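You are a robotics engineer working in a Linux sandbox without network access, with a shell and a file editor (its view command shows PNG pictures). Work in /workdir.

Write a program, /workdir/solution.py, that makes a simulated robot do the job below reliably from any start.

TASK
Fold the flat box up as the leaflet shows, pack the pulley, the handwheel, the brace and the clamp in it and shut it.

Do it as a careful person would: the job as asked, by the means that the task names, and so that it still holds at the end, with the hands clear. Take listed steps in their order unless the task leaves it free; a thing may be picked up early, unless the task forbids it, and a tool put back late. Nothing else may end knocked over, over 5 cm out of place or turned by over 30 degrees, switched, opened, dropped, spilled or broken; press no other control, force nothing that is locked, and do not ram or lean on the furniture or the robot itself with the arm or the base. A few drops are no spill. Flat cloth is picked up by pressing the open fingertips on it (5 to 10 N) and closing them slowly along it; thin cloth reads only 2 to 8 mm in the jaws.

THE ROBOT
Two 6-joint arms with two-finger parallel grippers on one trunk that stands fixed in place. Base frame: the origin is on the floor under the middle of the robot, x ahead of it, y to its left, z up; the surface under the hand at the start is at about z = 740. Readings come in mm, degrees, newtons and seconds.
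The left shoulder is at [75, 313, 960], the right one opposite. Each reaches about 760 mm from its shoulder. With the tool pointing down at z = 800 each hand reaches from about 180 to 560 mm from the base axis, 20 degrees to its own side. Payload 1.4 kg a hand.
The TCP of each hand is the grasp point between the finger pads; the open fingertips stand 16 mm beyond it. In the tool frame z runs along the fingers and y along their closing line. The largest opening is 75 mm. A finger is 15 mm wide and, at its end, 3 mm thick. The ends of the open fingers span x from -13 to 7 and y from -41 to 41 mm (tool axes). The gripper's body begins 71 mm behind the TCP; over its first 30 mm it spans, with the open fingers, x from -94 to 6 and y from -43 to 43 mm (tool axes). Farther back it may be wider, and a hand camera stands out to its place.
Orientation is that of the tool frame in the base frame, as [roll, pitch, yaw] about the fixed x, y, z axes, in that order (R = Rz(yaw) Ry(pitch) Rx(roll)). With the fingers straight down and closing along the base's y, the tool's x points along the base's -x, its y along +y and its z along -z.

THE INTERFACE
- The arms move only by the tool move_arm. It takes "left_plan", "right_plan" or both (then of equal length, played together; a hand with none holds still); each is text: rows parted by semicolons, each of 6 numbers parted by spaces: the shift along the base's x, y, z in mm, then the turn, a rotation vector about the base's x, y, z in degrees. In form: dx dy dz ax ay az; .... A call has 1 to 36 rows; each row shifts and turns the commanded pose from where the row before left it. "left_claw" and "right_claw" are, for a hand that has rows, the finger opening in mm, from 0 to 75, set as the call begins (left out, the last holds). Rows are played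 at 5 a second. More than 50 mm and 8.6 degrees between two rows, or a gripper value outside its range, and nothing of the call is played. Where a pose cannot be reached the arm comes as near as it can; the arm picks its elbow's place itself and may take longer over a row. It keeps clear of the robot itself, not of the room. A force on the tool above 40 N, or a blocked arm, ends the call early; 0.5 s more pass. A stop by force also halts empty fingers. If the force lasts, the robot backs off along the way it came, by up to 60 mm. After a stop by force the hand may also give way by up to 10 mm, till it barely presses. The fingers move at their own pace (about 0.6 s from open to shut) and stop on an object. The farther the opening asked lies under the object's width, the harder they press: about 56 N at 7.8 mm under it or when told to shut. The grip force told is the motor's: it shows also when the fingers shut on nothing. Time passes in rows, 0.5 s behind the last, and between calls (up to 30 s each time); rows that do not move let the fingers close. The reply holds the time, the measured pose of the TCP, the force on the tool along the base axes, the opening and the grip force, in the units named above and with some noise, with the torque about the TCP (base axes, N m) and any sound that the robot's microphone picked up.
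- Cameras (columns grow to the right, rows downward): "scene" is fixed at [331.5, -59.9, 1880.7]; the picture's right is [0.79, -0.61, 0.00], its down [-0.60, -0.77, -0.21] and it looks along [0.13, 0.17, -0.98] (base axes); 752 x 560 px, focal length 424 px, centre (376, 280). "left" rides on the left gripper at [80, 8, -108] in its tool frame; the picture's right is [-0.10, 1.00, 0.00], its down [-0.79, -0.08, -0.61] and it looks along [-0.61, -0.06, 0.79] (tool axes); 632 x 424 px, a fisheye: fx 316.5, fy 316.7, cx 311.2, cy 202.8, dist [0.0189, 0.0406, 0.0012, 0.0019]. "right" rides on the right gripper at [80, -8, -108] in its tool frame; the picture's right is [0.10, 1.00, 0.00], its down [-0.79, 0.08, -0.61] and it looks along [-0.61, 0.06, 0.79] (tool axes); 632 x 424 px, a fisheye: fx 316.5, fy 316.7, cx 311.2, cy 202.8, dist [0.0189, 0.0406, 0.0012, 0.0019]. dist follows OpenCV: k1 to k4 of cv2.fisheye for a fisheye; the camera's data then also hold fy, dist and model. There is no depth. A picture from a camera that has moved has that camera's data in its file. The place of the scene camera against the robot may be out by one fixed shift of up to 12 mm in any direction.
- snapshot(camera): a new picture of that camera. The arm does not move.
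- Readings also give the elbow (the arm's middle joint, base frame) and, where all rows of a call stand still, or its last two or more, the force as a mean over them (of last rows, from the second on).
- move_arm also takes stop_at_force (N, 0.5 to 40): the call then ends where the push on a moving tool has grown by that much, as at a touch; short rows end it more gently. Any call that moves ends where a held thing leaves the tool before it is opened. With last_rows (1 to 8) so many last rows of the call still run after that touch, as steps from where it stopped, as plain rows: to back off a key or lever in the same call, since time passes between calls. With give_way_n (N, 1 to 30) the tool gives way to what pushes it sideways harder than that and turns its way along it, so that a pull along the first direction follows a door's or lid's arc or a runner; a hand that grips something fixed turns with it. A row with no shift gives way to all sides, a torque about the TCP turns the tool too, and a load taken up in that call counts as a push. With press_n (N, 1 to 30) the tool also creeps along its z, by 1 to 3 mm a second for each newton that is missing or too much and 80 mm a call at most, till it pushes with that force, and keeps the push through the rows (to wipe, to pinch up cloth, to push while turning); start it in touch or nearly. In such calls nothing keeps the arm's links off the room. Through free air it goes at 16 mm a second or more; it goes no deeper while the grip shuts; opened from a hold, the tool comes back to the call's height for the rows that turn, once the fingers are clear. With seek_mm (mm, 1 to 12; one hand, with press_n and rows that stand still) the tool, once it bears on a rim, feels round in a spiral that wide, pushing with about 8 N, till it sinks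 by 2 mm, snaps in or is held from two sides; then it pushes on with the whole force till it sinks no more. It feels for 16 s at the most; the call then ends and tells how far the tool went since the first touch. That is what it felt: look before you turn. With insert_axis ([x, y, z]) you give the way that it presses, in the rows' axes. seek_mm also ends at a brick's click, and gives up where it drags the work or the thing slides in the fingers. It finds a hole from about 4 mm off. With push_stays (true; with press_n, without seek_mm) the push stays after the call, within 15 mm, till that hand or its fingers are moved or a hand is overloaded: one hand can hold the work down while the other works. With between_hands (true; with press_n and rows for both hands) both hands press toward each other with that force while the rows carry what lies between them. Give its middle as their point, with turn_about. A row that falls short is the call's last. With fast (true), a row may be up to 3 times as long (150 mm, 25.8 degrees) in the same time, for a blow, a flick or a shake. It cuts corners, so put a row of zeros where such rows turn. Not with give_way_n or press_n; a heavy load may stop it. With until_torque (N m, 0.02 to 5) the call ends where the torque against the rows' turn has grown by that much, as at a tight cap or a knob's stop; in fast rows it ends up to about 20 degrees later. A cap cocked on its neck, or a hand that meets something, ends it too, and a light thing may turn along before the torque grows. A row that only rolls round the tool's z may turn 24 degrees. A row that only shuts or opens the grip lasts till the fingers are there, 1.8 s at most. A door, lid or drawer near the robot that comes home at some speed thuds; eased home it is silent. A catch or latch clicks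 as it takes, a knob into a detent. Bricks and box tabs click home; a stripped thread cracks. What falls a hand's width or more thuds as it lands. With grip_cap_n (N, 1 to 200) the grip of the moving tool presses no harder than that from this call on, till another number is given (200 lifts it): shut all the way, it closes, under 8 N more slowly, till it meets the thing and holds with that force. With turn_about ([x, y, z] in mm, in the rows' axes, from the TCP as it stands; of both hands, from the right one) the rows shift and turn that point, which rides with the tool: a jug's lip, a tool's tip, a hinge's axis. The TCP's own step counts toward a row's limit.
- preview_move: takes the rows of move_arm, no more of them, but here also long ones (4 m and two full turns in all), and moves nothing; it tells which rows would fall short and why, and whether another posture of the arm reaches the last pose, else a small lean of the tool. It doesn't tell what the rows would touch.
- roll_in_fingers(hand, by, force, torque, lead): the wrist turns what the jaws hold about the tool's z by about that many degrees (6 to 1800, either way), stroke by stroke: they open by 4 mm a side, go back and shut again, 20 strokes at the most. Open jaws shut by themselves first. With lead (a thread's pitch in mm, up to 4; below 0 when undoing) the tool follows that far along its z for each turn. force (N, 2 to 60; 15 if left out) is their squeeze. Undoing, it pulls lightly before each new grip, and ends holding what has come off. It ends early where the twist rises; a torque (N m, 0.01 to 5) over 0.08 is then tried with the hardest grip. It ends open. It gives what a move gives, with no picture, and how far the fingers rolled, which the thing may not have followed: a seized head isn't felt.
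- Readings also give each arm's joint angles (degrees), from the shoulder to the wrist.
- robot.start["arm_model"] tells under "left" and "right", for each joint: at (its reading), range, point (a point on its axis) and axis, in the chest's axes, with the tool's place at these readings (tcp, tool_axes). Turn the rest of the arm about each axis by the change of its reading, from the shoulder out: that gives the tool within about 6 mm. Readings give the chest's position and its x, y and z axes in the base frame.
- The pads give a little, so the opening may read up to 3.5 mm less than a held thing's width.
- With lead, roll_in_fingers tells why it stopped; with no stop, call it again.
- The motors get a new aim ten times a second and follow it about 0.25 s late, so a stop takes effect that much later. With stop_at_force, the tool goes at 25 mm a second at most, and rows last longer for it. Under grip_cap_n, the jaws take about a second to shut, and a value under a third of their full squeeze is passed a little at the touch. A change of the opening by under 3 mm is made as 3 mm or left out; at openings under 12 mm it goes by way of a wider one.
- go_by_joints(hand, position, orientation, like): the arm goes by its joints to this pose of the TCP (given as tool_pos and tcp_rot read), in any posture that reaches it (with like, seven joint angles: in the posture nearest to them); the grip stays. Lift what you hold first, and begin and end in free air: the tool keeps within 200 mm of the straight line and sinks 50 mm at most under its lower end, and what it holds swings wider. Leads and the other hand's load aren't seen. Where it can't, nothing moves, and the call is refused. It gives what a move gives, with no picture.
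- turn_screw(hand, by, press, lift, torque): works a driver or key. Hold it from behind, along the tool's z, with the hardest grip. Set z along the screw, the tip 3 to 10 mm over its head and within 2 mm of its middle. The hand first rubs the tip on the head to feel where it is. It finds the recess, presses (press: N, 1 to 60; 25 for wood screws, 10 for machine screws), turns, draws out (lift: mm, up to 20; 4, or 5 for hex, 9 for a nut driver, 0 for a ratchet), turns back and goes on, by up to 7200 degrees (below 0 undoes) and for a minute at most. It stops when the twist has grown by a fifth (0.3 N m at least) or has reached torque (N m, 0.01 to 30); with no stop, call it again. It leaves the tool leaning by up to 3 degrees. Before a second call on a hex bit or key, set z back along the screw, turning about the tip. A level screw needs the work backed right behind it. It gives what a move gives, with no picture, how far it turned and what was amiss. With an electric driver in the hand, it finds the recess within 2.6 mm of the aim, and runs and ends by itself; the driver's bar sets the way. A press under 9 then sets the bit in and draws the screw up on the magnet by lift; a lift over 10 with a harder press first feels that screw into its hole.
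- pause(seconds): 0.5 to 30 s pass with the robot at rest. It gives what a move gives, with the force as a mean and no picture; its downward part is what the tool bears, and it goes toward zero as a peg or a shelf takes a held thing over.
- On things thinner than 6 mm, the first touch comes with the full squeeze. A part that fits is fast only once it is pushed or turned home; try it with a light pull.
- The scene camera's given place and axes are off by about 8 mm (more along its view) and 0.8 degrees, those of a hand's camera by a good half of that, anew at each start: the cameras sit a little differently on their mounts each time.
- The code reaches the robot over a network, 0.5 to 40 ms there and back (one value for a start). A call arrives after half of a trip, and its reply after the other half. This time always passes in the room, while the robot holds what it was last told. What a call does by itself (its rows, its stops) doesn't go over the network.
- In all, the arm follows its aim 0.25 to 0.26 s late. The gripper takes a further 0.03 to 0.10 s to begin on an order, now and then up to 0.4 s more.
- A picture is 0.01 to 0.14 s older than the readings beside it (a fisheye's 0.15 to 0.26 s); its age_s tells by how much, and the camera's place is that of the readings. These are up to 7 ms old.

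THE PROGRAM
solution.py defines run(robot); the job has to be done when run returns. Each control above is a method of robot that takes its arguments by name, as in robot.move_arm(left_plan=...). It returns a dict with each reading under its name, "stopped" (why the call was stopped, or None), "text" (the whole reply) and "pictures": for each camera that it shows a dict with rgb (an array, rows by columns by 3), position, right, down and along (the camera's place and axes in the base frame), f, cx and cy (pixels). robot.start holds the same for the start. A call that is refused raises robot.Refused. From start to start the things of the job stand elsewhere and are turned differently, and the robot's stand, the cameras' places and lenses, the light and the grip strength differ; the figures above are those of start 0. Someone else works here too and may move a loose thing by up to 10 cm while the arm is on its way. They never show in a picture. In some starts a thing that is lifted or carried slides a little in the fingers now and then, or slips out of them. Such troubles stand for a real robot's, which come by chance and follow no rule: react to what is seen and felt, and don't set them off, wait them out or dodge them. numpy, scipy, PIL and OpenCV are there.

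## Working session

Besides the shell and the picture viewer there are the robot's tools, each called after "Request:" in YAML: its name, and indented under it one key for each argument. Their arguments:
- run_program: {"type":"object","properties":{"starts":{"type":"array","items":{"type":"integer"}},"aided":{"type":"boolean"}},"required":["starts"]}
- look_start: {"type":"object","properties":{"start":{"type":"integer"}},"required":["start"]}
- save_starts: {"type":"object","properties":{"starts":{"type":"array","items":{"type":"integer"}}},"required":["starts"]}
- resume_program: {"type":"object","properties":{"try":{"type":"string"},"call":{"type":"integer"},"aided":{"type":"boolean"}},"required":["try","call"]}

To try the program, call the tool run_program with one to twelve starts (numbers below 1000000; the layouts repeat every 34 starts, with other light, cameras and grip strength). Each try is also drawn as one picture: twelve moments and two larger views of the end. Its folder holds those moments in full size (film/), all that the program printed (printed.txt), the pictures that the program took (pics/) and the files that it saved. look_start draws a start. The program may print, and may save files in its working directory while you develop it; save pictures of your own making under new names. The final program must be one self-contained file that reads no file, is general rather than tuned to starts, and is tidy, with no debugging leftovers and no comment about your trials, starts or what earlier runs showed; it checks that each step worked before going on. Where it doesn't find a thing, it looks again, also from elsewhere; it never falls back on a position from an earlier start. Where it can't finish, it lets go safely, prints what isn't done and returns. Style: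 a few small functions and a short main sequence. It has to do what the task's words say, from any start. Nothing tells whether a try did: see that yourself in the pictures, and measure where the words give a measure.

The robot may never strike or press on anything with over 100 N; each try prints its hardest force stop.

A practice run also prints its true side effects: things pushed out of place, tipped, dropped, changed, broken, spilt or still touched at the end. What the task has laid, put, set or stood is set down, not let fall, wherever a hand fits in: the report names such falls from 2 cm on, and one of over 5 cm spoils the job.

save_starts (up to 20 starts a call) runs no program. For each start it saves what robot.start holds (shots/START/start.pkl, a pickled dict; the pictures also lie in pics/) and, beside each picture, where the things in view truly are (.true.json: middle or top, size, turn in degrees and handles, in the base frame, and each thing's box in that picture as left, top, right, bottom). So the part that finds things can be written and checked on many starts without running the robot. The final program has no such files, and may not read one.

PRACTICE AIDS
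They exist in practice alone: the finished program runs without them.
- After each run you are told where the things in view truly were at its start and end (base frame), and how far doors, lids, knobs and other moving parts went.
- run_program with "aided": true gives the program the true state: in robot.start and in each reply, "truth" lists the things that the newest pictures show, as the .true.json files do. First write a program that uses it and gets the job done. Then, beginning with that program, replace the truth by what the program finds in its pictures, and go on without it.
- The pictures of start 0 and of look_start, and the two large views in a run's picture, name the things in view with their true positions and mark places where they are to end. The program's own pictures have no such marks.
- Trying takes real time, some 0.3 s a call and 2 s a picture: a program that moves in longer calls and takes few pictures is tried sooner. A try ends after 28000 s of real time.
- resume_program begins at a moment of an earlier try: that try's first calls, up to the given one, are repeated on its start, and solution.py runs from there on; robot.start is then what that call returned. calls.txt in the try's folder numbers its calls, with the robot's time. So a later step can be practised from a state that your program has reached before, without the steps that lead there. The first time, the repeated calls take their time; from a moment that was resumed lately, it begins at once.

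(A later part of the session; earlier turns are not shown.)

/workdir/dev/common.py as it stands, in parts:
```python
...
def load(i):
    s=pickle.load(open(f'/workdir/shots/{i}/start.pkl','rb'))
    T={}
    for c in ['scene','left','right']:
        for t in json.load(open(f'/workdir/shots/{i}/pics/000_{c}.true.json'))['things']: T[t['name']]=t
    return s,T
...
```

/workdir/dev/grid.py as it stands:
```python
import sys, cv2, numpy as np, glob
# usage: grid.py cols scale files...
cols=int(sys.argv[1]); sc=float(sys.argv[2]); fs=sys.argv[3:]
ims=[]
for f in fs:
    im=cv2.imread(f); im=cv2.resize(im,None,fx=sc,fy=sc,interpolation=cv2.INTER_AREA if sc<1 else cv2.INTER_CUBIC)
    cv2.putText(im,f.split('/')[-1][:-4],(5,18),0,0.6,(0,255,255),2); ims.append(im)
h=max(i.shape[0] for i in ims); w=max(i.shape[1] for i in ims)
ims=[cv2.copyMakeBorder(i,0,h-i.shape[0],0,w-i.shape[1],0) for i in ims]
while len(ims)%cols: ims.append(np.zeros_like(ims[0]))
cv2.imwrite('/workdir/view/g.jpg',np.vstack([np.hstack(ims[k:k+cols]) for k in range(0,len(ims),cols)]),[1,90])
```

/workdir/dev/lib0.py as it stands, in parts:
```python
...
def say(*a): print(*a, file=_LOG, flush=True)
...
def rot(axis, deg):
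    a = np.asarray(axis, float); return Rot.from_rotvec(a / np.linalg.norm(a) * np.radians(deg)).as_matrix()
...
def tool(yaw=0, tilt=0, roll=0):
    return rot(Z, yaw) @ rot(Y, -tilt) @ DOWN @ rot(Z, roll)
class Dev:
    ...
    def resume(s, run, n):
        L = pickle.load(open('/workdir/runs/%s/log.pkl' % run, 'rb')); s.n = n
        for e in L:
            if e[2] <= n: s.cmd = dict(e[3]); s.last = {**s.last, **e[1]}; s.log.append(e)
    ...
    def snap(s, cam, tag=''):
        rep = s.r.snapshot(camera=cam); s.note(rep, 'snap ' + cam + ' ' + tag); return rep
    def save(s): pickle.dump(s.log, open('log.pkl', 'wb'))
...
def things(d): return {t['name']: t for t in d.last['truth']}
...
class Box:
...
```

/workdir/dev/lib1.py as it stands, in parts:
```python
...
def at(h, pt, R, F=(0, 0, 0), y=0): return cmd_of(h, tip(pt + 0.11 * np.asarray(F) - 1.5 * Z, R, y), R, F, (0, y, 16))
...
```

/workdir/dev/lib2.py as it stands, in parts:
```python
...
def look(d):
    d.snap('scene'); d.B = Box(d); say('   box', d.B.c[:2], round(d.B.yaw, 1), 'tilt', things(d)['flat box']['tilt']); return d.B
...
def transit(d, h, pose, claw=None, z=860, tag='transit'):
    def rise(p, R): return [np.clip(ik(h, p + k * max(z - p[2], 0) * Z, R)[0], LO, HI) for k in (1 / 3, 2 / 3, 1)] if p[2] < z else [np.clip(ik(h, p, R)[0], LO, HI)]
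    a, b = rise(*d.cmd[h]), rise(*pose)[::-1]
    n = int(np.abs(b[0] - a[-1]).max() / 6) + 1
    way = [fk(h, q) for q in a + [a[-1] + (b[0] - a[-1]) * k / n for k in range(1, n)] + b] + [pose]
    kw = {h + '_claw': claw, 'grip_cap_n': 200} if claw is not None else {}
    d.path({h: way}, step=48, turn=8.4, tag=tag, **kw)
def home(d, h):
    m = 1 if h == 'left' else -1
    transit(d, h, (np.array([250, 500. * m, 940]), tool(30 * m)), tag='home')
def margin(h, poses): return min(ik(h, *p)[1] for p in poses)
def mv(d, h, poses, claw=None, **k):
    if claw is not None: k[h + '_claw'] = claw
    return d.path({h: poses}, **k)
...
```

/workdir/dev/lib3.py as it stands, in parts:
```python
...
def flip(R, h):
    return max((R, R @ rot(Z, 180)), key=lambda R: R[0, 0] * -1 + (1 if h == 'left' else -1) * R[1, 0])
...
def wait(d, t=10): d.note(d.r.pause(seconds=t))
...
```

```bash
cd /workdir; ls; ls dev; wc -l dev/lib*.py; cat dev/lib0.py dev/lib1.py
```

```text
dev
log.txt
pics
runs
shots
solution.py
start0
view
V.pkl
V2.pkl
armfit.py
armfit2.py
bundle.py
common.py
e1.py
e10.py
e11.py
e12.py
e13.py
e14.py
e15.py
e2.py
e20.py
e21.py
e22.py
e23.py
e24.py
e3.py
e4.py
e5.py
e6.py
e7.py
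e8.py
e9.py
fit0.py
grid.py
kin.py
l.sh
last.sh
lib0.py
lib1.py
lib2.py
lib3.py
mk.sh
montage.py
old_crease.py
old_crease3.py
old_sweep.py
prim.py
t.py
top.py
   88 dev/lib0.py
   24 dev/lib1.py
   29 dev/lib2.py
   73 dev/lib3.py
  214 total
import numpy as np, cv2, pickle, time
_LOG = open('log.txt', 'w') if __name__ != '__main__' else None
def say(*a): print(*a, file=_LOG, flush=True)
from scipy.spatial.transform import Rotation as Rot
np.set_printoptions(precision=1, suppress=True, linewidth=200)
HANDS = ('left', 'right')
def rot(axis, deg):
    a = np.asarray(axis, float); return Rot.from_rotvec(a / np.linalg.norm(a) * np.radians(deg)).as_matrix()
def rpy(v): return Rot.from_euler('xyz', v, degrees=True).as_matrix()
def rvec(R): return np.degrees(Rot.from_matrix(R).as_rotvec())
X, Y, Z = np.eye(3)
DOWN = np.diag([-1., 1., -1.])
def tool(yaw=0, tilt=0, roll=0):
    return rot(Z, yaw) @ rot(Y, -tilt) @ DOWN @ rot(Z, roll)
class Dev:
    def __init__(s, robot):
        s.r = robot; s.last = robot.start; s.n = 0; s.log = []
        s.cmd = {h: s.pose(h) for h in HANDS} if 'left_tool_pos' in s.last else {}
    def pose(s, h): return np.array(s.last[h + '_tool_pos'], float), rpy(s.last[h + '_tcp_rot'])
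    def note(s, rep, tag=''):
        s.last = {**s.last, **rep}; s.n += 1; s.log.append((tag, {k: v for k, v in rep.items() if k != 'pictures'}, s.n, dict(s.cmd)))
    def resume(s, run, n):
        L = pickle.load(open('/workdir/runs/%s/log.pkl' % run, 'rb')); s.n = n
        for e in L:
            if e[2] <= n: s.cmd = dict(e[3]); s.last = {**s.last, **e[1]}; s.log.append(e)
    def show(s, h, tag=''):
        p, R = s.pose(h); c, C = s.cmd[h]
        say(s.n, tag, h[0], 'e', (p - c).round().astype(int), 'F', np.round(s.last[h + '_contact_force']).astype(int), 'w', s.last[h + '_gripper_width'], 'g', s.last[h + '_grip_force'], s.last['stopped'] or '', [l for l in s.last['text'].split('\n') if 'reach' in l or 'sound' in l or 'heard' in l] or '', angles(s) if 'truth' in s.last else '')
    def path(s, ways, step=40, turn=8, hold=0, tag='', **kw):
        """ways: hand -> list of (p,R)"""
        K = max(len(w) for w in ways.values())
        rows = {h: [] for h in ways}
        for k in range(K):
            seg = {}
            for h, w in ways.items():
                p, R = w[min(k, len(w) - 1)]; p0, R0 = s.cmd[h]
                p = p0 if p is None else np.asarray(p, float); R = R0 if R is None else R
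                seg[h] = np.r_[p - p0, rvec(R @ R0.T)]; s.cmd[h] = (p, R)
            n = max(1, *[int(np.ceil(max(np.linalg.norm(d[:3]) / step, np.linalg.norm(d[3:]) / turn) - 1e-6)) for d in seg.values()])
            for h in ways: rows[h] += [seg[h] / n] * n
        for h in ways: rows[h] += [np.zeros(6)] * hold
        N = len(rows[h])
        for i in range(0, N, 36):
            a = {h + '_plan': '; '.join(' '.join('%.3f' % v for v in r) for r in rows[h][i:i + 36]) for h in ways}
            rep = s.r.move_arm(**a, **kw); s.note(rep, tag)
            if rep['stopped'] or 'out of reach' in rep['text']:
                for h in ways: s.show(h, tag + ' STOP')
                for h in ways: s.cmd[h] = s.pose(h)
                return rep
        for h in ways: s.show(h, tag)
        return rep
    def go(s, h, p=None, R=None, claw=None, **kw):
        if claw is not None: kw[h + '_claw'] = claw
        return s.path({h: [(p, R)]}, **kw)
    def by(s, h, d, **kw): return s.go(h, s.cmd[h][0] + np.asarray(d, float), **kw)
    def snap(s, cam, tag=''):
        rep = s.r.snapshot(camera=cam); s.note(rep, 'snap ' + cam + ' ' + tag); return rep
    def save(s): pickle.dump(s.log, open('log.pkl', 'wb'))
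def ik(h, p, R):
    """joint angles (6) and smallest margin to limits"""
    m = 1 if h == 'left' else -1
    W = np.asarray(p, float) - R @ [44, 0, 166.3] - [60, 300 * m, 960]
    a = np.arctan2(W[1], W[0]); L = rot(Z, -np.degrees(a)) @ R
    z = L[:, 2]; s5 = np.arcsin(np.clip(z[1], -1, 1)); t = np.arctan2(z[0], -z[2])
    r = np.hypot(W[0], W[1]) - 20 - 74 * np.sin(t); zz = W[2] + 74 * np.cos(t)
    l1, l2 = 264., np.hypot(245, 60); D = np.hypot(r, zz)
    c = (D * D - l1 * l1 - l2 * l2) / (2 * l1 * l2)
    e = np.arccos(np.clip(c, -1, 1))
    q2 = np.arctan2(r, zz) - np.arctan2(l2 * np.sin(e), l1 + l2 * np.cos(e))
    q3 = e + np.arctan2(60, 245); q4 = np.pi - t - q2 - q3
    B = (rot(Y, -np.degrees(t)) @ rot(X, np.degrees(s5)) @ DOWN).T @ L
    q6 = np.arctan2(B[1, 0], B[0, 0])
    q = np.degrees([-m * a, q2, q3, q4, np.pi / 2 + m * s5, -m * q6])
    lo = np.array([-148, -88, 16, -88, 2, -118]); hi = np.array([173, 118, 175, 88, 178, 118])
    return q, min(np.min(q - lo), np.min(hi - q), (l1 + l2 - D) * (1 if c > 1 else 10))
def things(d): return {t['name']: t for t in d.last['truth']}
def angles(d): return {n[9:]: t['now'] for n, t in things(d).items() if 'now' in t and abs(t['now']) > 1.5}
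class Box:
    def __init__(s, d):
        T = things(d); b = T['flat box']; s.c = np.array([*b['centre'][:2], 740.]); s.yaw = b['yaw']
        M = {'right side': (96.5, 0), 'left side': (-96.5, 0), 'front wall': (0, -84), 'back wall': (0, 84)}
        P = [(complex(*v), complex(*T['flat box ' + n]['pivot'][:2])) for n, v in M.items() if 'flat box ' + n in T] + [(0, complex(*s.c[:2]))]
        if len(P) > 3:
            P = np.array(P); m = P.mean(0); e = np.sum((P[:, 1] - m[1]) * np.conj(P[:, 0] - m[0])); e /= abs(e); c = m[1] - e * m[0]
            s.yaw = np.degrees(np.angle(e)); s.c = np.array([c.real, c.imag, 740.])
        s.R = rot(Z, s.yaw)
    def __call__(s, x, y, z): return s.c + s.R @ [x, y, z]
def tip(p, R, y=0): return np.asarray(p, float) - R @ [0, y, 16]
CAL = {'left': (np.array([0, .4, 1.2, -1.9, .7, 2.3]), np.array([-1.8, -3.1, -.1, .4, -1.1, .4, -1.2, -.3])),
       'right': (np.array([.3, -.1, .2, -2.7, .4, 2.4]), np.array([-7.3, -2.7, -5.1, -.2, -.4, -.7, -3.5, -.2]))}
KJ = np.array([400, 400, 400, 18, 18, 18.]) / 1.2
def fk(h, q, e=np.zeros(8)):
    m = 1 if h == 'left' else -1
    R = Rot.from_rotvec(np.radians([e[3], e[4], 0])).as_matrix() @ rot(Z, -m * q[0]); p = np.array([60, 300. * m, 919]) + e[:3] + R @ [20, 0, 41]
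    R = R @ rot(Y, q[1]); p = p + R @ [0, 0, 264 + e[5]]
    R = R @ rot(Y, q[2] - 90); p = p + R @ [245 + e[6], 0, 60]
    R = R @ rot(Y, q[3] - 90); p = p + R @ [0, 0, -74 - e[7]]
    R = R @ rot(X, m * (q[4] - 90)) @ rot(Z, m * q[5]) @ DOWN
    return p + R @ [44, 0, 166.3], R
def true_of(h, p, R): return fk(h, ik(h, p, R)[0] + CAL[h][0], CAL[h][1])
def jac(h, q, pt=(0, 0, 16)):
    f = lambda q: (lambda p, R: p + R @ pt)(*fk(h, q))
    return np.array([(f(q + 0.01 * e) - f(q)) / np.radians(0.01) / 1e3 for e in np.eye(6)]).T
def cmd_of(h, p, R, F=(0, 0, 0), pt=(0, 0, 16)):
    c, C = np.array(p, float), R
    for _ in range(3):
        t, T = true_of(h, c, C); c, C = c + p - t, R @ T.T @ C
    q = ik(h, c, C)[0]
    return fk(h, q + np.degrees(jac(h, q, pt).T @ np.asarray(F, float) / KJ))
def at(h, pt, R, F=(0, 0, 0), y=0): return cmd_of(h, tip(pt + 0.11 * np.asarray(F) - 1.5 * Z, R, y), R, F, (0, y, 16))
def where(d, B, h):
    p, R = true_of(h, *d.pose(h)); return B.R.T @ (p + R @ [0, 0, 16] - B.c)
```

```bash
cd /workdir; cat dev/lib2.py dev/lib3.py; cat dev/e24.py; cat dev/l.sh dev/mk.sh
```

```text
def show(s, h, tag=''):
    p, R = true_of(h, *s.pose(h)); B = s.B; t = B.R.T @ (p + R @ [0, 0, 16] - B.c)
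    extra = [l.strip()[:150] for l in s.last['text'].split('\n') if 'reach' in l or 'sound' in l.lower() or 'heard' in l or 'click' in l]
    A = angles(s); ch = {k: v for k, v in A.items() if abs(v - s.A.get(k, 0)) > 1}; s.A.update(ch)
    say(s.n, tag, h[0], 'tip', t.round().astype(int), 'F', np.round(-B.R.T @ s.last[h + '_contact_force']).astype(int), 'w', s.last[h + '_gripper_width'], 'g', round(s.last[h + '_grip_force']), (s.last['stopped'] or '')[:80], extra or '', ch or '')
Dev.show = show; Dev.A = {}
def look(d):
    d.snap('scene'); d.B = Box(d); say('   box', d.B.c[:2], round(d.B.yaw, 1), 'tilt', things(d)['flat box']['tilt']); return d.B
LO = np.array([-148, -88, 16, -88, 2, -118]) + 3; HI = np.array([173, 118, 175, 88, 178, 118]) - 3
def transit(d, h, pose, claw=None, z=860, tag='transit'):
    def rise(p, R): return [np.clip(ik(h, p + k * max(z - p[2], 0) * Z, R)[0], LO, HI) for k in (1 / 3, 2 / 3, 1)] if p[2] < z else [np.clip(ik(h, p, R)[0], LO, HI)]
    a, b = rise(*d.cmd[h]), rise(*pose)[::-1]
    n = int(np.abs(b[0] - a[-1]).max() / 6) + 1
    way = [fk(h, q) for q in a + [a[-1] + (b[0] - a[-1]) * k / n for k in range(1, n)] + b] + [pose]
    kw = {h + '_claw': claw, 'grip_cap_n': 200} if claw is not None else {}
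    d.path({h: way}, step=48, turn=8.4, tag=tag, **kw)
def home(d, h):
    m = 1 if h == 'left' else -1
    transit(d, h, (np.array([250, 500. * m, 940]), tool(30 * m)), tag='home')
def margin(h, poses): return min(ik(h, *p)[1] for p in poses)
def mv(d, h, poses, claw=None, **k):
    if claw is not None: k[h + '_claw'] = claw
    return d.path({h: poses}, **k)
def drag(d, B, goal):
    R = tool(0); a = B(0, 40, 3); b = a + np.r_[goal - B.c[:2], 0]; e = (b - a) / np.linalg.norm(b - a)
    transit(d, 'right', at('right', a + 15 * Z, R), 75)
    mv(d, 'right', [at('right', a, R), at('right', a, R, -9 * Z)], step=6, hold=1, tag='press')
    mv(d, 'right', [at('right', p, R, -9 * Z + 5 * e) for p in (a, (a + b) / 2, b)] + [at('right', b, R, -9 * Z)], step=12, hold=1, tag='drag')
    mv(d, 'right', [at('right', b, R), at('right', b + 40 * Z, R)], step=12, tag='lift')
def pin(d, h, P, yaw, F=18, w=60, tmin=0):
    for t in range(tmin, 50, 5):
        R = tool(yaw, t)
        if margin(h, [at(h, P, R, -F * Z), at(h, P + 60 * Z, R)]) > 12: break
    transit(d, h, at(h, P + 25 * Z, R), w)
    mv(d, h, [at(h, P, R)] + [at(h, P, R, -F * k / 3 * Z) for k in (1, 2, 3)], step=8, tag='pin')
    return lambda: mv(d, h, [at(h, P, R), at(h, P + 70 * Z, R)], step=15, tag='unpin up ')
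def ear(d, h, sx, sy, r=41, z=27, top=144):
    B = Box(d); u = sx * B.R[:, 0]; v = sy * B.R[:, 1]; sg = sx * sy; best = None
    for side in (86,):
        T = rot(np.cross(u, Z), side - 90); H = B(sx * 96.5, sy * 81, 1.5); n = T @ Z
        for k in (90, -90):
            for t0, lam in [(a, b) for a in (0, 15, 30) for b in (0, 10, -10, 20, -20)]:
                def P(th, zz=z, t=None, T=T, H=H, n=n, k=k, lam=lam): return at(h, H + zz * n + r * rot(n, sg * th) @ v, rot(n, sg * (th if t is None else t)) @ T @ rot(u, lam) @ tool(B.yaw + k))
                Q = [ik(h, *P(th, zz, max(th, t0))) for th, zz in [(0, 75)] + [(t, z) for t in range(0, top + 1, 36)]]
                m = min(q[1] for q in Q); sc = min(m, 4) - t0 / 30 - abs(lam) / 20
                if best is None or sc > best[0]: best = (sc, m, lam, t0, P)
    _, m, side, t0, P = best; say('ear', sx, sy, 'lam', side, 't0', t0, 'margin', round(m))
    out = 5 * u; sh = lambda p, o: (p[0] + o, p[1])
    transit(d, h, sh(P(0, 70, t0), out), 60)
    mv(d, h, [sh(P(0, z, t0), out), P(0, z, t0)], step=14, tag=' up ')
    mv(d, h, [P(t0, z, t0)], 0, hold=3, tag=' up ')
    mv(d, h, [P(t) for t in np.linspace(t0, top, 17)[1:]], hold=1, tag='twist'); wait(d)
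    mv(d, h, [P(t) for t in np.linspace(top, 80, 8)[1:]], tag=' up ')
    mv(d, h, [P(80), P(80, 80)], 30, step=15, tag=' up ')
def flip(R, h):
    return max((R, R @ rot(Z, 180)), key=lambda R: R[0, 0] * -1 + (1 if h == 'left' else -1) * R[1, 0])
def hold_side(d, B, h, sx, y, lean):
    R = rot(B.R[:, 0], lean) @ flip(tool(B.yaw + 90), h)
    G = lambda dz=0, F=(0, 0, 0), dx=0: at(h, B(sx * (96.5 + dx), y, 19 + dz), R, B.R @ F)
    transit(d, h, G(60, dx=12), 60); mv(d, h, [G(0, dx=12), G()], step=14, tag='down'); mv(d, h, [G()], 0, hold=3, tag='grip')
    return G
def wait(d, t=10): d.note(d.r.pause(seconds=t))
def turn(d, h, hx, hy, ang, th0, top, r=33):
    B = Box(d); u = rot(Z, ang) @ B.R[:, 0]; v = np.cross(Z, u); H = B(hx, hy, 1.5); best = None
    for k in (90, -90):
        for lam in (0, 10, -10, 20, -20, 30, -30):
            R0 = rot(u, lam) @ tool(B.yaw + ang + k)
            def P(th, r=r, phi=None, fz=0, R0=R0): return at(h, H + r * rot(v, -th) @ u, rot(v, -(th - 90 if phi is None else phi)) @ R0, -fz * Z)
            m = margin(h, [P(80, 90, -3), P(80), P(top)]); sc = min(m, 4) - abs(lam) / 20
            if best is None or sc > best[0]: best = (sc, m, lam, P)
    _, m, lam, P = best; say('turn', hx, hy, 'lam', lam, 'margin', round(m))
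    transit(d, h, P((th0 + 90) / 2, 90, -3), 60); mv(d, h, [P(th0, r, -3)], step=14, tag=' up '); mv(d, h, [P(82, r, -5)], 0, hold=3, tag=' up ')
    mv(d, h, [P(t, r, None, 2) for t in np.linspace(90, top, 8)], hold=1, tag='turn'); wait(d)
    e = .64 * (top - 10)
    mv(d, h, [P(t) for t in np.linspace(top, max(e, 85), 6)], tag=' up '); mv(d, h, [P(e, r, -3), P(e, 100, -3)], 30, step=15, tag=' up ')
def roll(d, h='left'):
    B = look(d); G = hold_side(d, B, 'right', 1, 50, -30)
    def P(y, z, lean, w=0, fy=0, fz=0, x=0):
        R = rot(B.R[:, 0], lean) @ flip(tool(B.yaw), h); s = np.sign(R[:, 1] @ B.R[:, 1])
        return at(h, B(x, y, z), R, B.R @ [0, fy, fz], y=s * w / 2)
    transit(d, h, P(-205, 30, 50), 0)
    mv(d, 'right', [G(35)], step=12, tag=' up ')
    mv(d, h, [P(-205, 6, 55), P(-160, 6, 55)], step=12, tag=' up ')
    mv(d, 'right', [G(0), G(0, (0, -3, -16))], step=12, tag=' up '); B = look(d)
    mv(d, h, [P(-130, 9, 55, 0, 3, 1)], step=10, tag='wedge')
    arc = lambda t, r=44: P(-84 - r * np.cos(t) - 5 * np.sin(t), 1.5 + r * np.sin(t) - 3 * np.cos(t), 55 - 5 * t, 0, 7 * np.sin(t), 4 * np.cos(t))
    mv(d, h, [arc(t) for t in np.radians([15, 30, 45, 60, 75, 90])], step=10, hold=1, tag='sweep'); wait(d); B = look(d)
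    def top(wall, a, r, lean, w, f, fy=0):
        wall, a = np.radians([wall, a]); n = np.array([np.sin(a), np.cos(a)])
        q = np.array([-84 - 48.5 * np.cos(wall) - r * np.cos(a), 4 + 48.5 * np.sin(wall) + r * np.sin(a)]) - 3 * n
        return P(*q, lean, w, f * n[0] + fy, f * n[1])
    mv(d, h, [P(-104, 50, 50, 0, 2), top(65, 70, 42, 50, 0, 1)], step=10, tag='slide')
    mv(d, h, [top(70, 75, 42, 45, 62, 1)], 62, hold=1, tag='open')
    mv(d, h, [top(90, 95, 42, 45, 62, 4), top(90, 120, 41, 42, 62, 6), top(88, 145, 39, 38, 62, 6)], step=8, tag='top')
    mv(d, h, [top(82, 160, 38, 34, 62, 6), top(78, 177, 37, 28, 52, 6)], 52, step=8, tag='over')
    mv(d, h, [top(78, 200, 36, 18, 42, 7, 2)], 42, step=8, tag='down')
    mv(d, h, [top(80, 225, 35, 10, 33, 7, 5)], 33, step=8, tag='down'); d.snap('right')
    if d.last['left_contact_force'][2] < 25:
        mv(d, h, [P(-66, 22, 3, 22, 2, -4)], 22, step=8, tag='close')
        mv(d, h, [P(-76, 20, 0, 10, 0, -4)], 0, step=8, hold=3, tag='pinch'); d.snap('right'); d.snap('left'); say(angles(d))
        mv(d, h, [P(-61, 20, 0, 40)], 40, hold=3, tag='open');
    mv(d, h, [P(-61, 90, 0, 40)], tag='up'); home(d, h); mv(d, 'right', [G(0), G(80)], 40, tag=' up '); home(d, 'right'); look(d); say(angles(d))
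def run(robot):
    d = Dev(robot); d.resume('057_start5', 288); d.B = B = Box(d); B = look(d); h = 'left'
    def P(y, z, lean, w=0, fy=0, fz=0, x=0):
        R = rot(B.R[:, 0], lean) @ flip(tool(B.yaw), h); s = np.sign(R[:, 1] @ B.R[:, 1])
        return at(h, B(x, y, z), R, B.R @ [0, fy, fz], y=s * w / 2)
    mv(d, h, [P(-76, 17, -3, 10)], 0, grip_cap_n=14, hold=3, tag='ease')
    mv(d, h, [P(-76, 14, 0, 10, 0, -8), P(-76, 10, 2, 10, 0, -14)], step=3, hold=2, tag='down'); say([l for l in d.last['text'].split('\n') if 'heard' in l or 'ound' in l])
    mv(d, h, [P(-76, 10, 0, 10, 0, 0)], 0, grip_cap_n=200, hold=3, tag='pinch')
    d.snap('left'); say(angles(d))
    mv(d, h, [P(-61, 16, 0, 40)], 40, hold=3, tag='open')
    mv(d, h, [P(-61, 90, 0, 40)], tag='up'); home(d, h); mv(d, 'right', [d.cmd['right']], 40, hold=2, tag=' up '); d.by('right', 90 * Z); home(d, 'right'); look(d); say(angles(d))
    d.save()
sh /workdir/dev/last.sh ${1:-100} ${2:-0} 220 | sed 's/  */ /g' | grep -v -e transit -e ' up ' -e ' home ' | tr -d "'" | sed -z 's/ *\n A / A/g'
cd /workdir; cat dev/lib0.py dev/lib1.py dev/lib2.py dev/lib3.py "$@" > solution.py
```

```bash
cd /workdir; ls runs/058_start5 runs/058_start5/film runs/058_start5/pics | head -60; ls view | head -80; cat dev/last.sh
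```

```text
runs/058_start5:
calls.txt
film
film.png
log.pkl
log.txt
pics
printed.txt
solution.py

runs/058_start5/film:
00_598s.png
01_598s.png
02_603s.png
03_603s.png
04_603s.png
05_603s.png
06_624s.png
07_624s.png
08_624s.png
09_624s.png
10_624s.png
11_624s.png

runs/058_start5/pics:
345_scene.json
345_scene.png
349_left.json
349_left.png
356_scene.json
356_scene.png
a.jpg
a.png
g.jpg
m0.jpg
m1.jpg
m2.jpg
m3.jpg
m4.jpg
m5.jpg
t0.jpg
t1.jpg
r=$(ls -d /workdir/runs/* | tail -1); cut -c1-${3:-200} $r/log.txt | tail -n ${1:-40}; [ "${2:-0}" != 0 ] && python3 /workdir/dev/grid.py 3 0.8 $(ls $r/pics/*.png | tail -$2); true
```

View /workdir/start0/pics/000_scene.png

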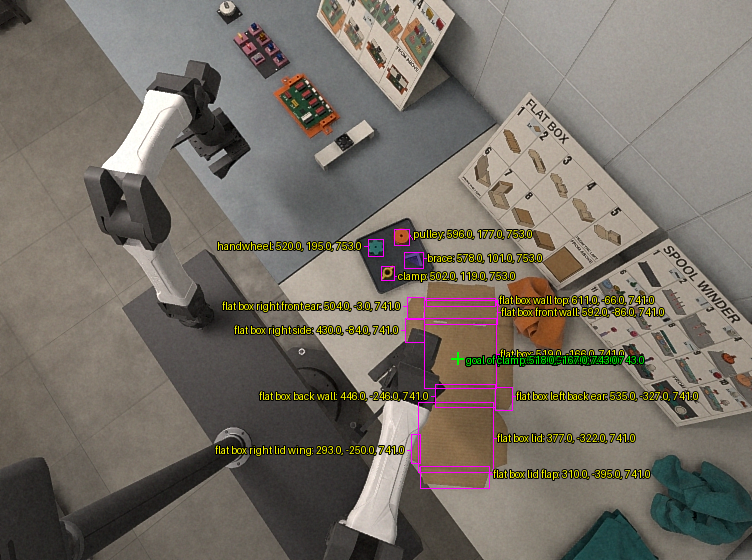

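```bash
cd /workdir; python3 - <<'E'
import cv2
a=cv2.imread('runs/058_start5/pics/356_scene.png'); print(a.shape)
cv2.imwrite('view/a.jpg',cv2.resize(a[150:560,250:700],None,fx=2,fy=2,interpolation=cv2.INTER_CUBIC))
E
python3 - <<'E'
import json
j=json.load(open('/workdir/shots/5/pics/000_scene.true.json'))
print(j.keys())
for t in j['things']:
    if t['name'] in('flat box','flat box lid','flat box lid flap','flat box inner wall','pulley','clamp'): print(t)
E
```

```text
(560, 752, 3)
dict_keys(['time_s', 'things'])
{'name': 'flat box', 'centre': [483.0, -30.0, 741.0], 'size': [193.0, 168.0, 3.0], 'yaw': 174.0, 'tilt': 0, 'foot_top_z': [740.0, 743.0], 'box': [359, 291, 469, 388]}
{'name': 'pulley', 'centre': [395.0, 237.0, 753.0], 'size': [42.0, 42.0, 18.0], 'yaw': 27.0, 'tilt': 0, 'foot_top_z': [744.0, 762.0], 'box': [323, 228, 343, 248]}
{'name': 'clamp', 'centre': [429.0, 342.0, 753.0], 'size': [46.0, 26.0, 18.0], 'yaw': 52.0, 'tilt': 0, 'foot_top_z': [744.0, 762.0], 'box': [327, 183, 339, 204]}
{'name': 'flat box inner wall', 'centre': [501.0, 132.0, 741.0], 'handles': [[503.0, 147.0, 741.0]], 'moves': 'turns', 'axis': [0.99, -0.11, 0.0], 'pivot': [498.0, 108.0, 741.0], 'now': 0.0, 'shut_open': [90.0, 0.0], 'box': [352, 249, 439, 286]}
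{'name': 'flat box lid', 'centre': [459.0, -240.0, 741.0], 'moves': 'turns', 'axis': [-0.99, 0.11, 0.0], 'pivot': [468.0, -161.0, 741.0], 'now': 0.0, 'shut_open': [90.0, 0.0], 'box': [385, 391, 497, 496]}
```

View /workdir/view/a.jpg

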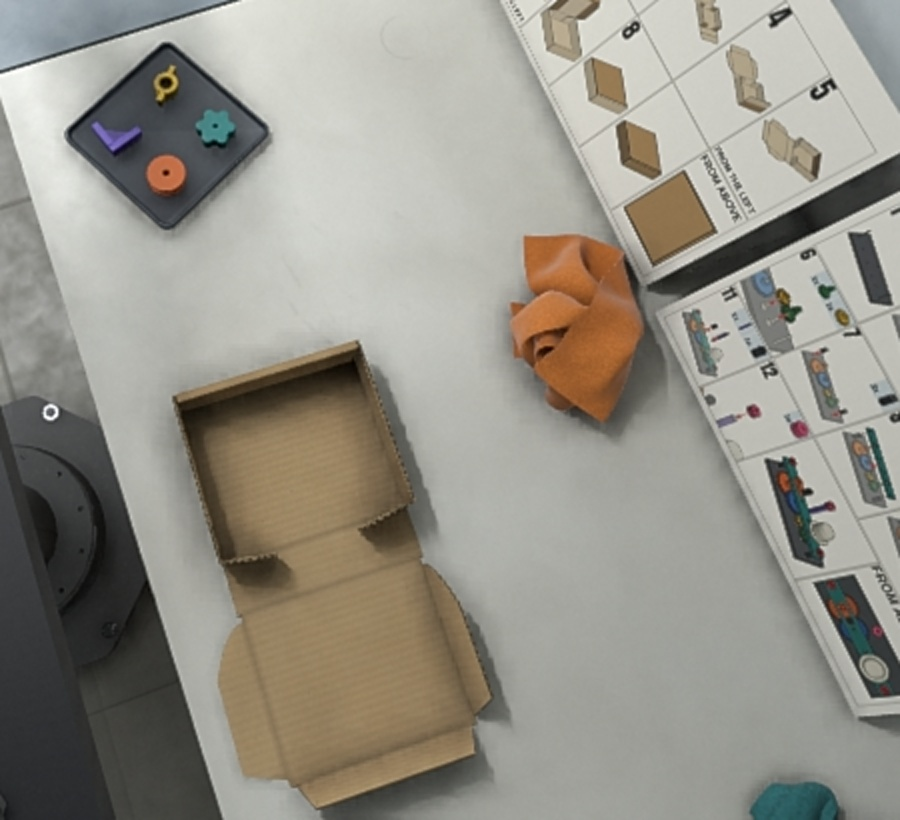

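```bash
cd /workdir; cat > dev/lib4.py <<'E'
# panel: parent, point on hinge (flat coordinates), direction in which the panel extends
HINGE = {'front': ('floor', (0, -84), (0, -1)), 'top': ('front', (0, -132.5), (0, -1)), 'inner': ('top', (0, -139), (0, -1)),
         'back': ('floor', (0, 84), (0, 1)), 'lid': ('back', (0, 132), (0, 1)), 'flap': ('lid', (0, 290), (0, 1))}
for s_, n_ in ((1, 'R'), (-1, 'L')):
    HINGE.update({'side' + n_: ('floor', (96.5 * s_, 0), (s_, 0)), 'wing' + n_: ('lid', (93.5 * s_, 200), (s_, 0)),
                  'fear' + n_: ('side' + n_, (120 * s_, -81), (0, -1)), 'bear' + n_: ('side' + n_, (120 * s_, 81), (0, 1))})
TRUE = {'front': 'front wall', 'top': 'wall top', 'inner': 'inner wall', 'back': 'back wall', 'lid': 'lid', 'flap': 'lid flap', 'sideR': 'right side', 'sideL': 'left side',
        'wingR': 'right lid wing', 'wingL': 'left lid wing', 'fearR': 'right front ear', 'fearL': 'left front ear', 'bearR': 'right back ear', 'bearL': 'left back ear'}
def folds(d):
    T = things(d); return {k: T['flat box ' + v]['now'] for k, v in TRUE.items() if 'flat box ' + v in T}
def frame(B, name, A):
    """(origin, R): flat coordinates (z=0 at mid thickness) -> base"""
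    if name == 'floor': return B(0, 0, 1.5), B.R
    par, H, u = HINGE[name]; o, R = frame(B, par, A); H = np.r_[H, 0]
    Q = rot(np.cross(np.r_[u, 0], Z), A.get(name, 0))
    return o + R @ (H - Q @ H), R @ Q
def grip(h, B, name, A, pt, ax, k, F=(0, 0, 0), back=0, tiltn=0):
    """face grip with the fingertips at flat point pt, tool z along in-plane direction ax (deg), closing along k*normal"""
    o, R = frame(B, name, A); z = rot(Z, ax) @ X; y = k * Z
    T = R @ rot(np.cross(z, Z), tiltn) @ np.c_[np.cross(y, z), y, z]
    return at(h, o + R @ np.r_[pt, 0][:3] - back * T[:, 2] + 1.5 * Z, T, F)
def hold_front(d, B, h='left', lean=40, x=0, F=12):
    R = rot(B.R[:, 0], lean) @ flip(tool(B.yaw), h)
    P = lambda y, z, f=0: at(h, B(x, y, z), R, -f * Z)
    transit(d, h, P(-50, 75), 0); mv(d, h, [P(-10, 25), P(-10, 3)] + [P(-10, 3, F * k / 3) for k in (1, 2, 3)], step=10, tag='pin')
def pin_wall(d, B, h='left', lean=40, F=12):
    R = rot(B.R[:, 0], lean) @ flip(tool(B.yaw + 90), h)
    P = lambda z, f=0: at(h, B(0, -80, z), R, -f * Z)
    transit(d, h, P(80), 60); mv(d, h, [P(52)] + [P(52, F * k / 3) for k in (1, 2, 3)], step=10, tag='pin')
    return lambda: mv(d, h, [P(52), P(110)], step=15, tag=' up ')
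def best_of(h, options, poses):
    S = [(min(margin(h, poses(*o)), 8) - i * .01, o) for i, o in enumerate(options)]; m, o = max(S); say('   choose', o, 'margin', round(m)); return o
E
sed -i 's#dev/lib3.py "\$@"#dev/lib3.py dev/lib4.py "$@"#' dev/mk.sh; cat dev/mk.sh
cat > dev/e25.py <<'E'
def run(robot):
    d = Dev(robot); d.resume('058_start5', 300); d.B = B = Box(d); B = look(d); h = 'right'; A = folds(d)
    G = lambda k, x, f, a=0, back=0, fz=0, b=0: grip(h, B, 'flap', dict(back=a, lid=b, flap=f), (x, 300), -90, k, -fz * Z, back)
    k, x = best_of(h, [(1, 0), (-1, 0)], lambda k, x: [G(k, x, f) for f in (65, 100, 150)])
    transit(d, h, G(k, x, A['flap'], back=60), 50); mv(d, h, [G(k, x, A['flap'], back=3)], step=14, tag=' up '); mv(d, h, [G(k, x, 70, back=3)], 0, hold=3, tag='grip')
    mv(d, h, [G(k, x, f, fz=2, back=3) for f in np.linspace(75, 150, 10)], hold=1, tag='turn'); wait(d); d.snap('scene'); say(folds(d))
    mv(d, h, [G(k, x, f, back=3) for f in np.linspace(150, 88, 8)], tag='back'); B0 = B
    d.snap('scene'); say(folds(d))
    # left holds the box down
    R = rot(B.R[:, 0], 45) @ flip(tool(B.yaw), 'left'); P = lambda y, z, f=0: at('left', B(0, y, z), R, -f * Z)
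    transit(d, 'left', P(-110, 80), 50); mv(d, 'left', [P(-90, 50), P(-90, 50, 4), P(-90, 50, 10)], step=10, tag='pin')
    mv(d, h, [G(k, x, 88 - a / 4, a * .65, back=3, b=a * .35) for a in np.linspace(0, 60, 10)], hold=1, tag='raise'); wait(d); d.snap('scene'); say(folds(d))
    mv(d, h, [G(k, x, 88, a * .65, back=3, b=a * .35) for a in np.linspace(55, 28, 4)], tag='back')
    mv(d, h, [G(k, x, 88, 18, back=3, b=10), G(k, x, 88, 18, back=70, b=10)], 50, step=12, tag='off'); home(d, h); look(d); say(folds(d))
    d.save()
E
sh dev/mk.sh dev/e25.py
```

```text
cd /workdir; cat dev/lib0.py dev/lib1.py dev/lib2.py dev/lib3.py dev/lib4.py "$@" > solution.py
```

Request:
resume_program:
  try: "058_start5"
  call: 300
  aided: true

```text
start 5: the program ran to its end; ended at 677 s after 18 calls; force stops 0; side effects: flatbox roll is still touched; picture: runs/059_start5/film.png
truly, at the start (base frame, mm): flat box middle [483.0, -30.0, 741.0], turned 174.0 degrees; pulley middle [395.0, 237.0, 753.0], turned 27.0 degrees; flat box inside top [483.0, -31.0, 743.0], turned 174.0 degrees; handwheel middle [465.0, 272.0, 753.0], turned 37.0 degrees; brace middle [360.0, 306.0, 753.0], turned 19.0 degrees; clamp middle [429.0, 342.0, 753.0], turned 52.0 degrees; order tray middle [412.0, 289.0, 745.0], turned 27.0 degrees; flat box right side middle [363.0, -16.0, 741.0], turned to 0.0 degrees (shut 90.0, open 0.0); flat box right back ear middle [351.0, -123.0, 741.0], turned to 0.0 degrees (shut 90.0, open 0.0); flat box right front ear middle [375.0, 93.0, 741.0], turned to -0.0 degrees (shut 90.0, open 0.0); flat box right lid wing middle [349.0, -230.0, 741.0], turned to 0.0 degrees (shut 90.0, open 0.0); flat box inner wall middle [501.0, 132.0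, 741.0], turned to 0.0 degrees (shut 90.0, open 0.0); flat box back wall middle [471.0, -137.0, 741.0], turned to -0.0 degrees (shut 90.0, open 0.0); flat box wall top middle [498.0, 105.0, 741.0], turned to -0.0 degrees (shut 90.0, open 0.0); flat box front wall middle [495.0, 78.0, 741.0], turned to -0.0 degrees (shut 90.0, open 0.0); flat box lid middle [459.0, -240.0, 741.0], turned to 0.0 degrees (shut 90.0, open 0.0)
truly, at the end (base frame, mm): flat box middle [414.0, -94.0, 741.0], turned 178.0 degrees; pulley middle [395.0, 237.0, 753.0], turned 27.0 degrees; flat box inside top [414.0, -96.0, 743.0], turned 178.0 degrees; brace middle [360.0, 306.0, 753.0], turned 19.0 degrees; flat box wall top middle [417.0, -13.0, 790.0], turned to 80.7 degrees (shut 90.0, open 0.0); flat box front wall middle [417.0, -10.0, 766.0], turned to 89.5 degrees (shut 90.0, open 0.0); flat box inner wall middle [417.0, -17.0, 767.0], turned to 98.3 degrees (shut 90.0, open 0.0); flat box left front ear middle [485.0, -15.0, 766.0], turned to 89.6 degrees (shut 90.0, open 0.0); flat box right front ear middle [349.0, -11.0, 766.0], turned to 89.7 degrees (shut 90.0, open 0.0); flat box left side middle [511.0, -97.0, 766.0], turned to 88.8 degrees (shut 90.0, open 0.0); flat box right side middle [317.0, -90.0, 766.0], turned to 88.7 degrees (shut 90.0, open 0.0); flat box left back ear middle [481.0, -181.0, 766.0], turned to 80.6 degrees (shut 90.0, open 0.0); flat box right back ear middle [341.0, -176.0, 766.0], turned to 81.0 degrees (shut 90.0, open 0.0); flat box back wall middle [410.0, -202.0, 744.0], turned to 5.3 degrees (shut 90.0, open 0.0); flat box lid flap middle [404.0, -376.0, 807.0], turned to 81.7 degrees (shut 90.0, open 0.0); flat box right lid wing middle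 [296.0, -301.0, 768.0], turned to 0.8 degrees (shut 90.0, open 0.0)
truly, parts that move: flat box right side turns from 90 (shut) to 0 (open) degrees: 0 at the start, 0 to 89.4 on the way, 88.7 at the end; flat box right back ear turns from 90 (shut) to 0 (open) degrees: 0 at the start, 0 to 81 on the way, 81 at the end; flat box right front ear turns from 90 (shut) to 0 (open) degrees: -0 at the start, -0 to 90.2 on the way, 89.7 at the end; flat box right lid wing turns from 90 (shut) to 0 (open) degrees: 0 at the start, 0 to 0.9 on the way, 0.8 at the end; flat box inner wall turns from 90 (shut) to 0 (open) degrees: 0 at the start, 0 to 111 on the way, 98.3 at the end; flat box back wall turns from 90 (shut) to 0 (open) degrees: -0 at the start, -0 to 5.3 on the way, 5.3 at the end; flat box wall top turns from 90 (shut) to 0 (open) degrees: -0 at the start, -0 to 94.2 on the way, 80.7 at the end; flat box front wall turns from 90 (shut) to 0 (open) degrees: -0 at the start, -0 to 90.5 on the way, 89.5 at the end
```

```bash
cd /workdir; sh dev/l.sh 200 | cut -c1-260
```

```text
 box [419. -95.] 178.0 tilt 0
 choose (1, 0) margin 8
304 grip r tip [ -5 293 10] F [ 3 -1 0] w 2.2 g 58 {lid flap: 70.9}
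305 turn r tip [ -5 278 6] F [-3 -1 -4] w 2.2 g 58 {lid flap: 150.8, left lid wing: 63.5, right side: 88.8}
{back: -0.0, lid: 0.0, flap: 150.9, sideR: 88.7, sideL: 89.0, wingR: 0.8, wingL: 63.4, bearR: 81.0, bearL: 80.4}
308 back r tip [ -4 289 12] F [-2 1 0] w 2.2 g 58 {lid flap: 88.3}
{back: 0.3, lid: 0.3, flap: 88.3, sideL: 88.9, wingR: 0.8, wingL: 63.2, bearR: 81.0, bearL: 80.4}
311 pin l tip [ 0 -100 34] F [ 1 0 -5] w 49.7 g 1 
312 raise STOP r tip [ -6 205 172] F [-5 -4 0] w 2.2 g 58 [right hand out of reach, approached as far as the arm can: row 10 (row 10: joint 4 at its end (1 is at the shoulder); short by 12.0 mm and 3.0 degrees] {lid
{front: 89.8, top: 80.7, inner: 98.3, lid: 30.8, flap: 75.4, sideR: 88.7, sideL: 88.8, wingR: 0.8, wingL: 63.2, fearR: 90.2, fearL: 89.6}
315 back STOP r tip [ -1 205 166] F [-4 -4 0] w 2.2 g 58 [right hand out of reach, approached as far as the arm can: row 2 (row 2: joint 4 at its end (1 is at the shoulder); short by 3.0 mm and 4.0 degrees)] {lid fl
316 off r tip [ 0 232 159] F [-1 0 1] w 50.0 g 0 {lid flap: 81.7, lid: 9.8}
 box [414. -93.8] 177.9 tilt 0
{front: 89.5, top: 80.7, inner: 98.3, back: 5.3, flap: 81.7, sideR: 88.7, sideL: 88.8, fearR: 89.7, fearL: 89.6, bearR: 81.0, bearL: 80.6}
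```

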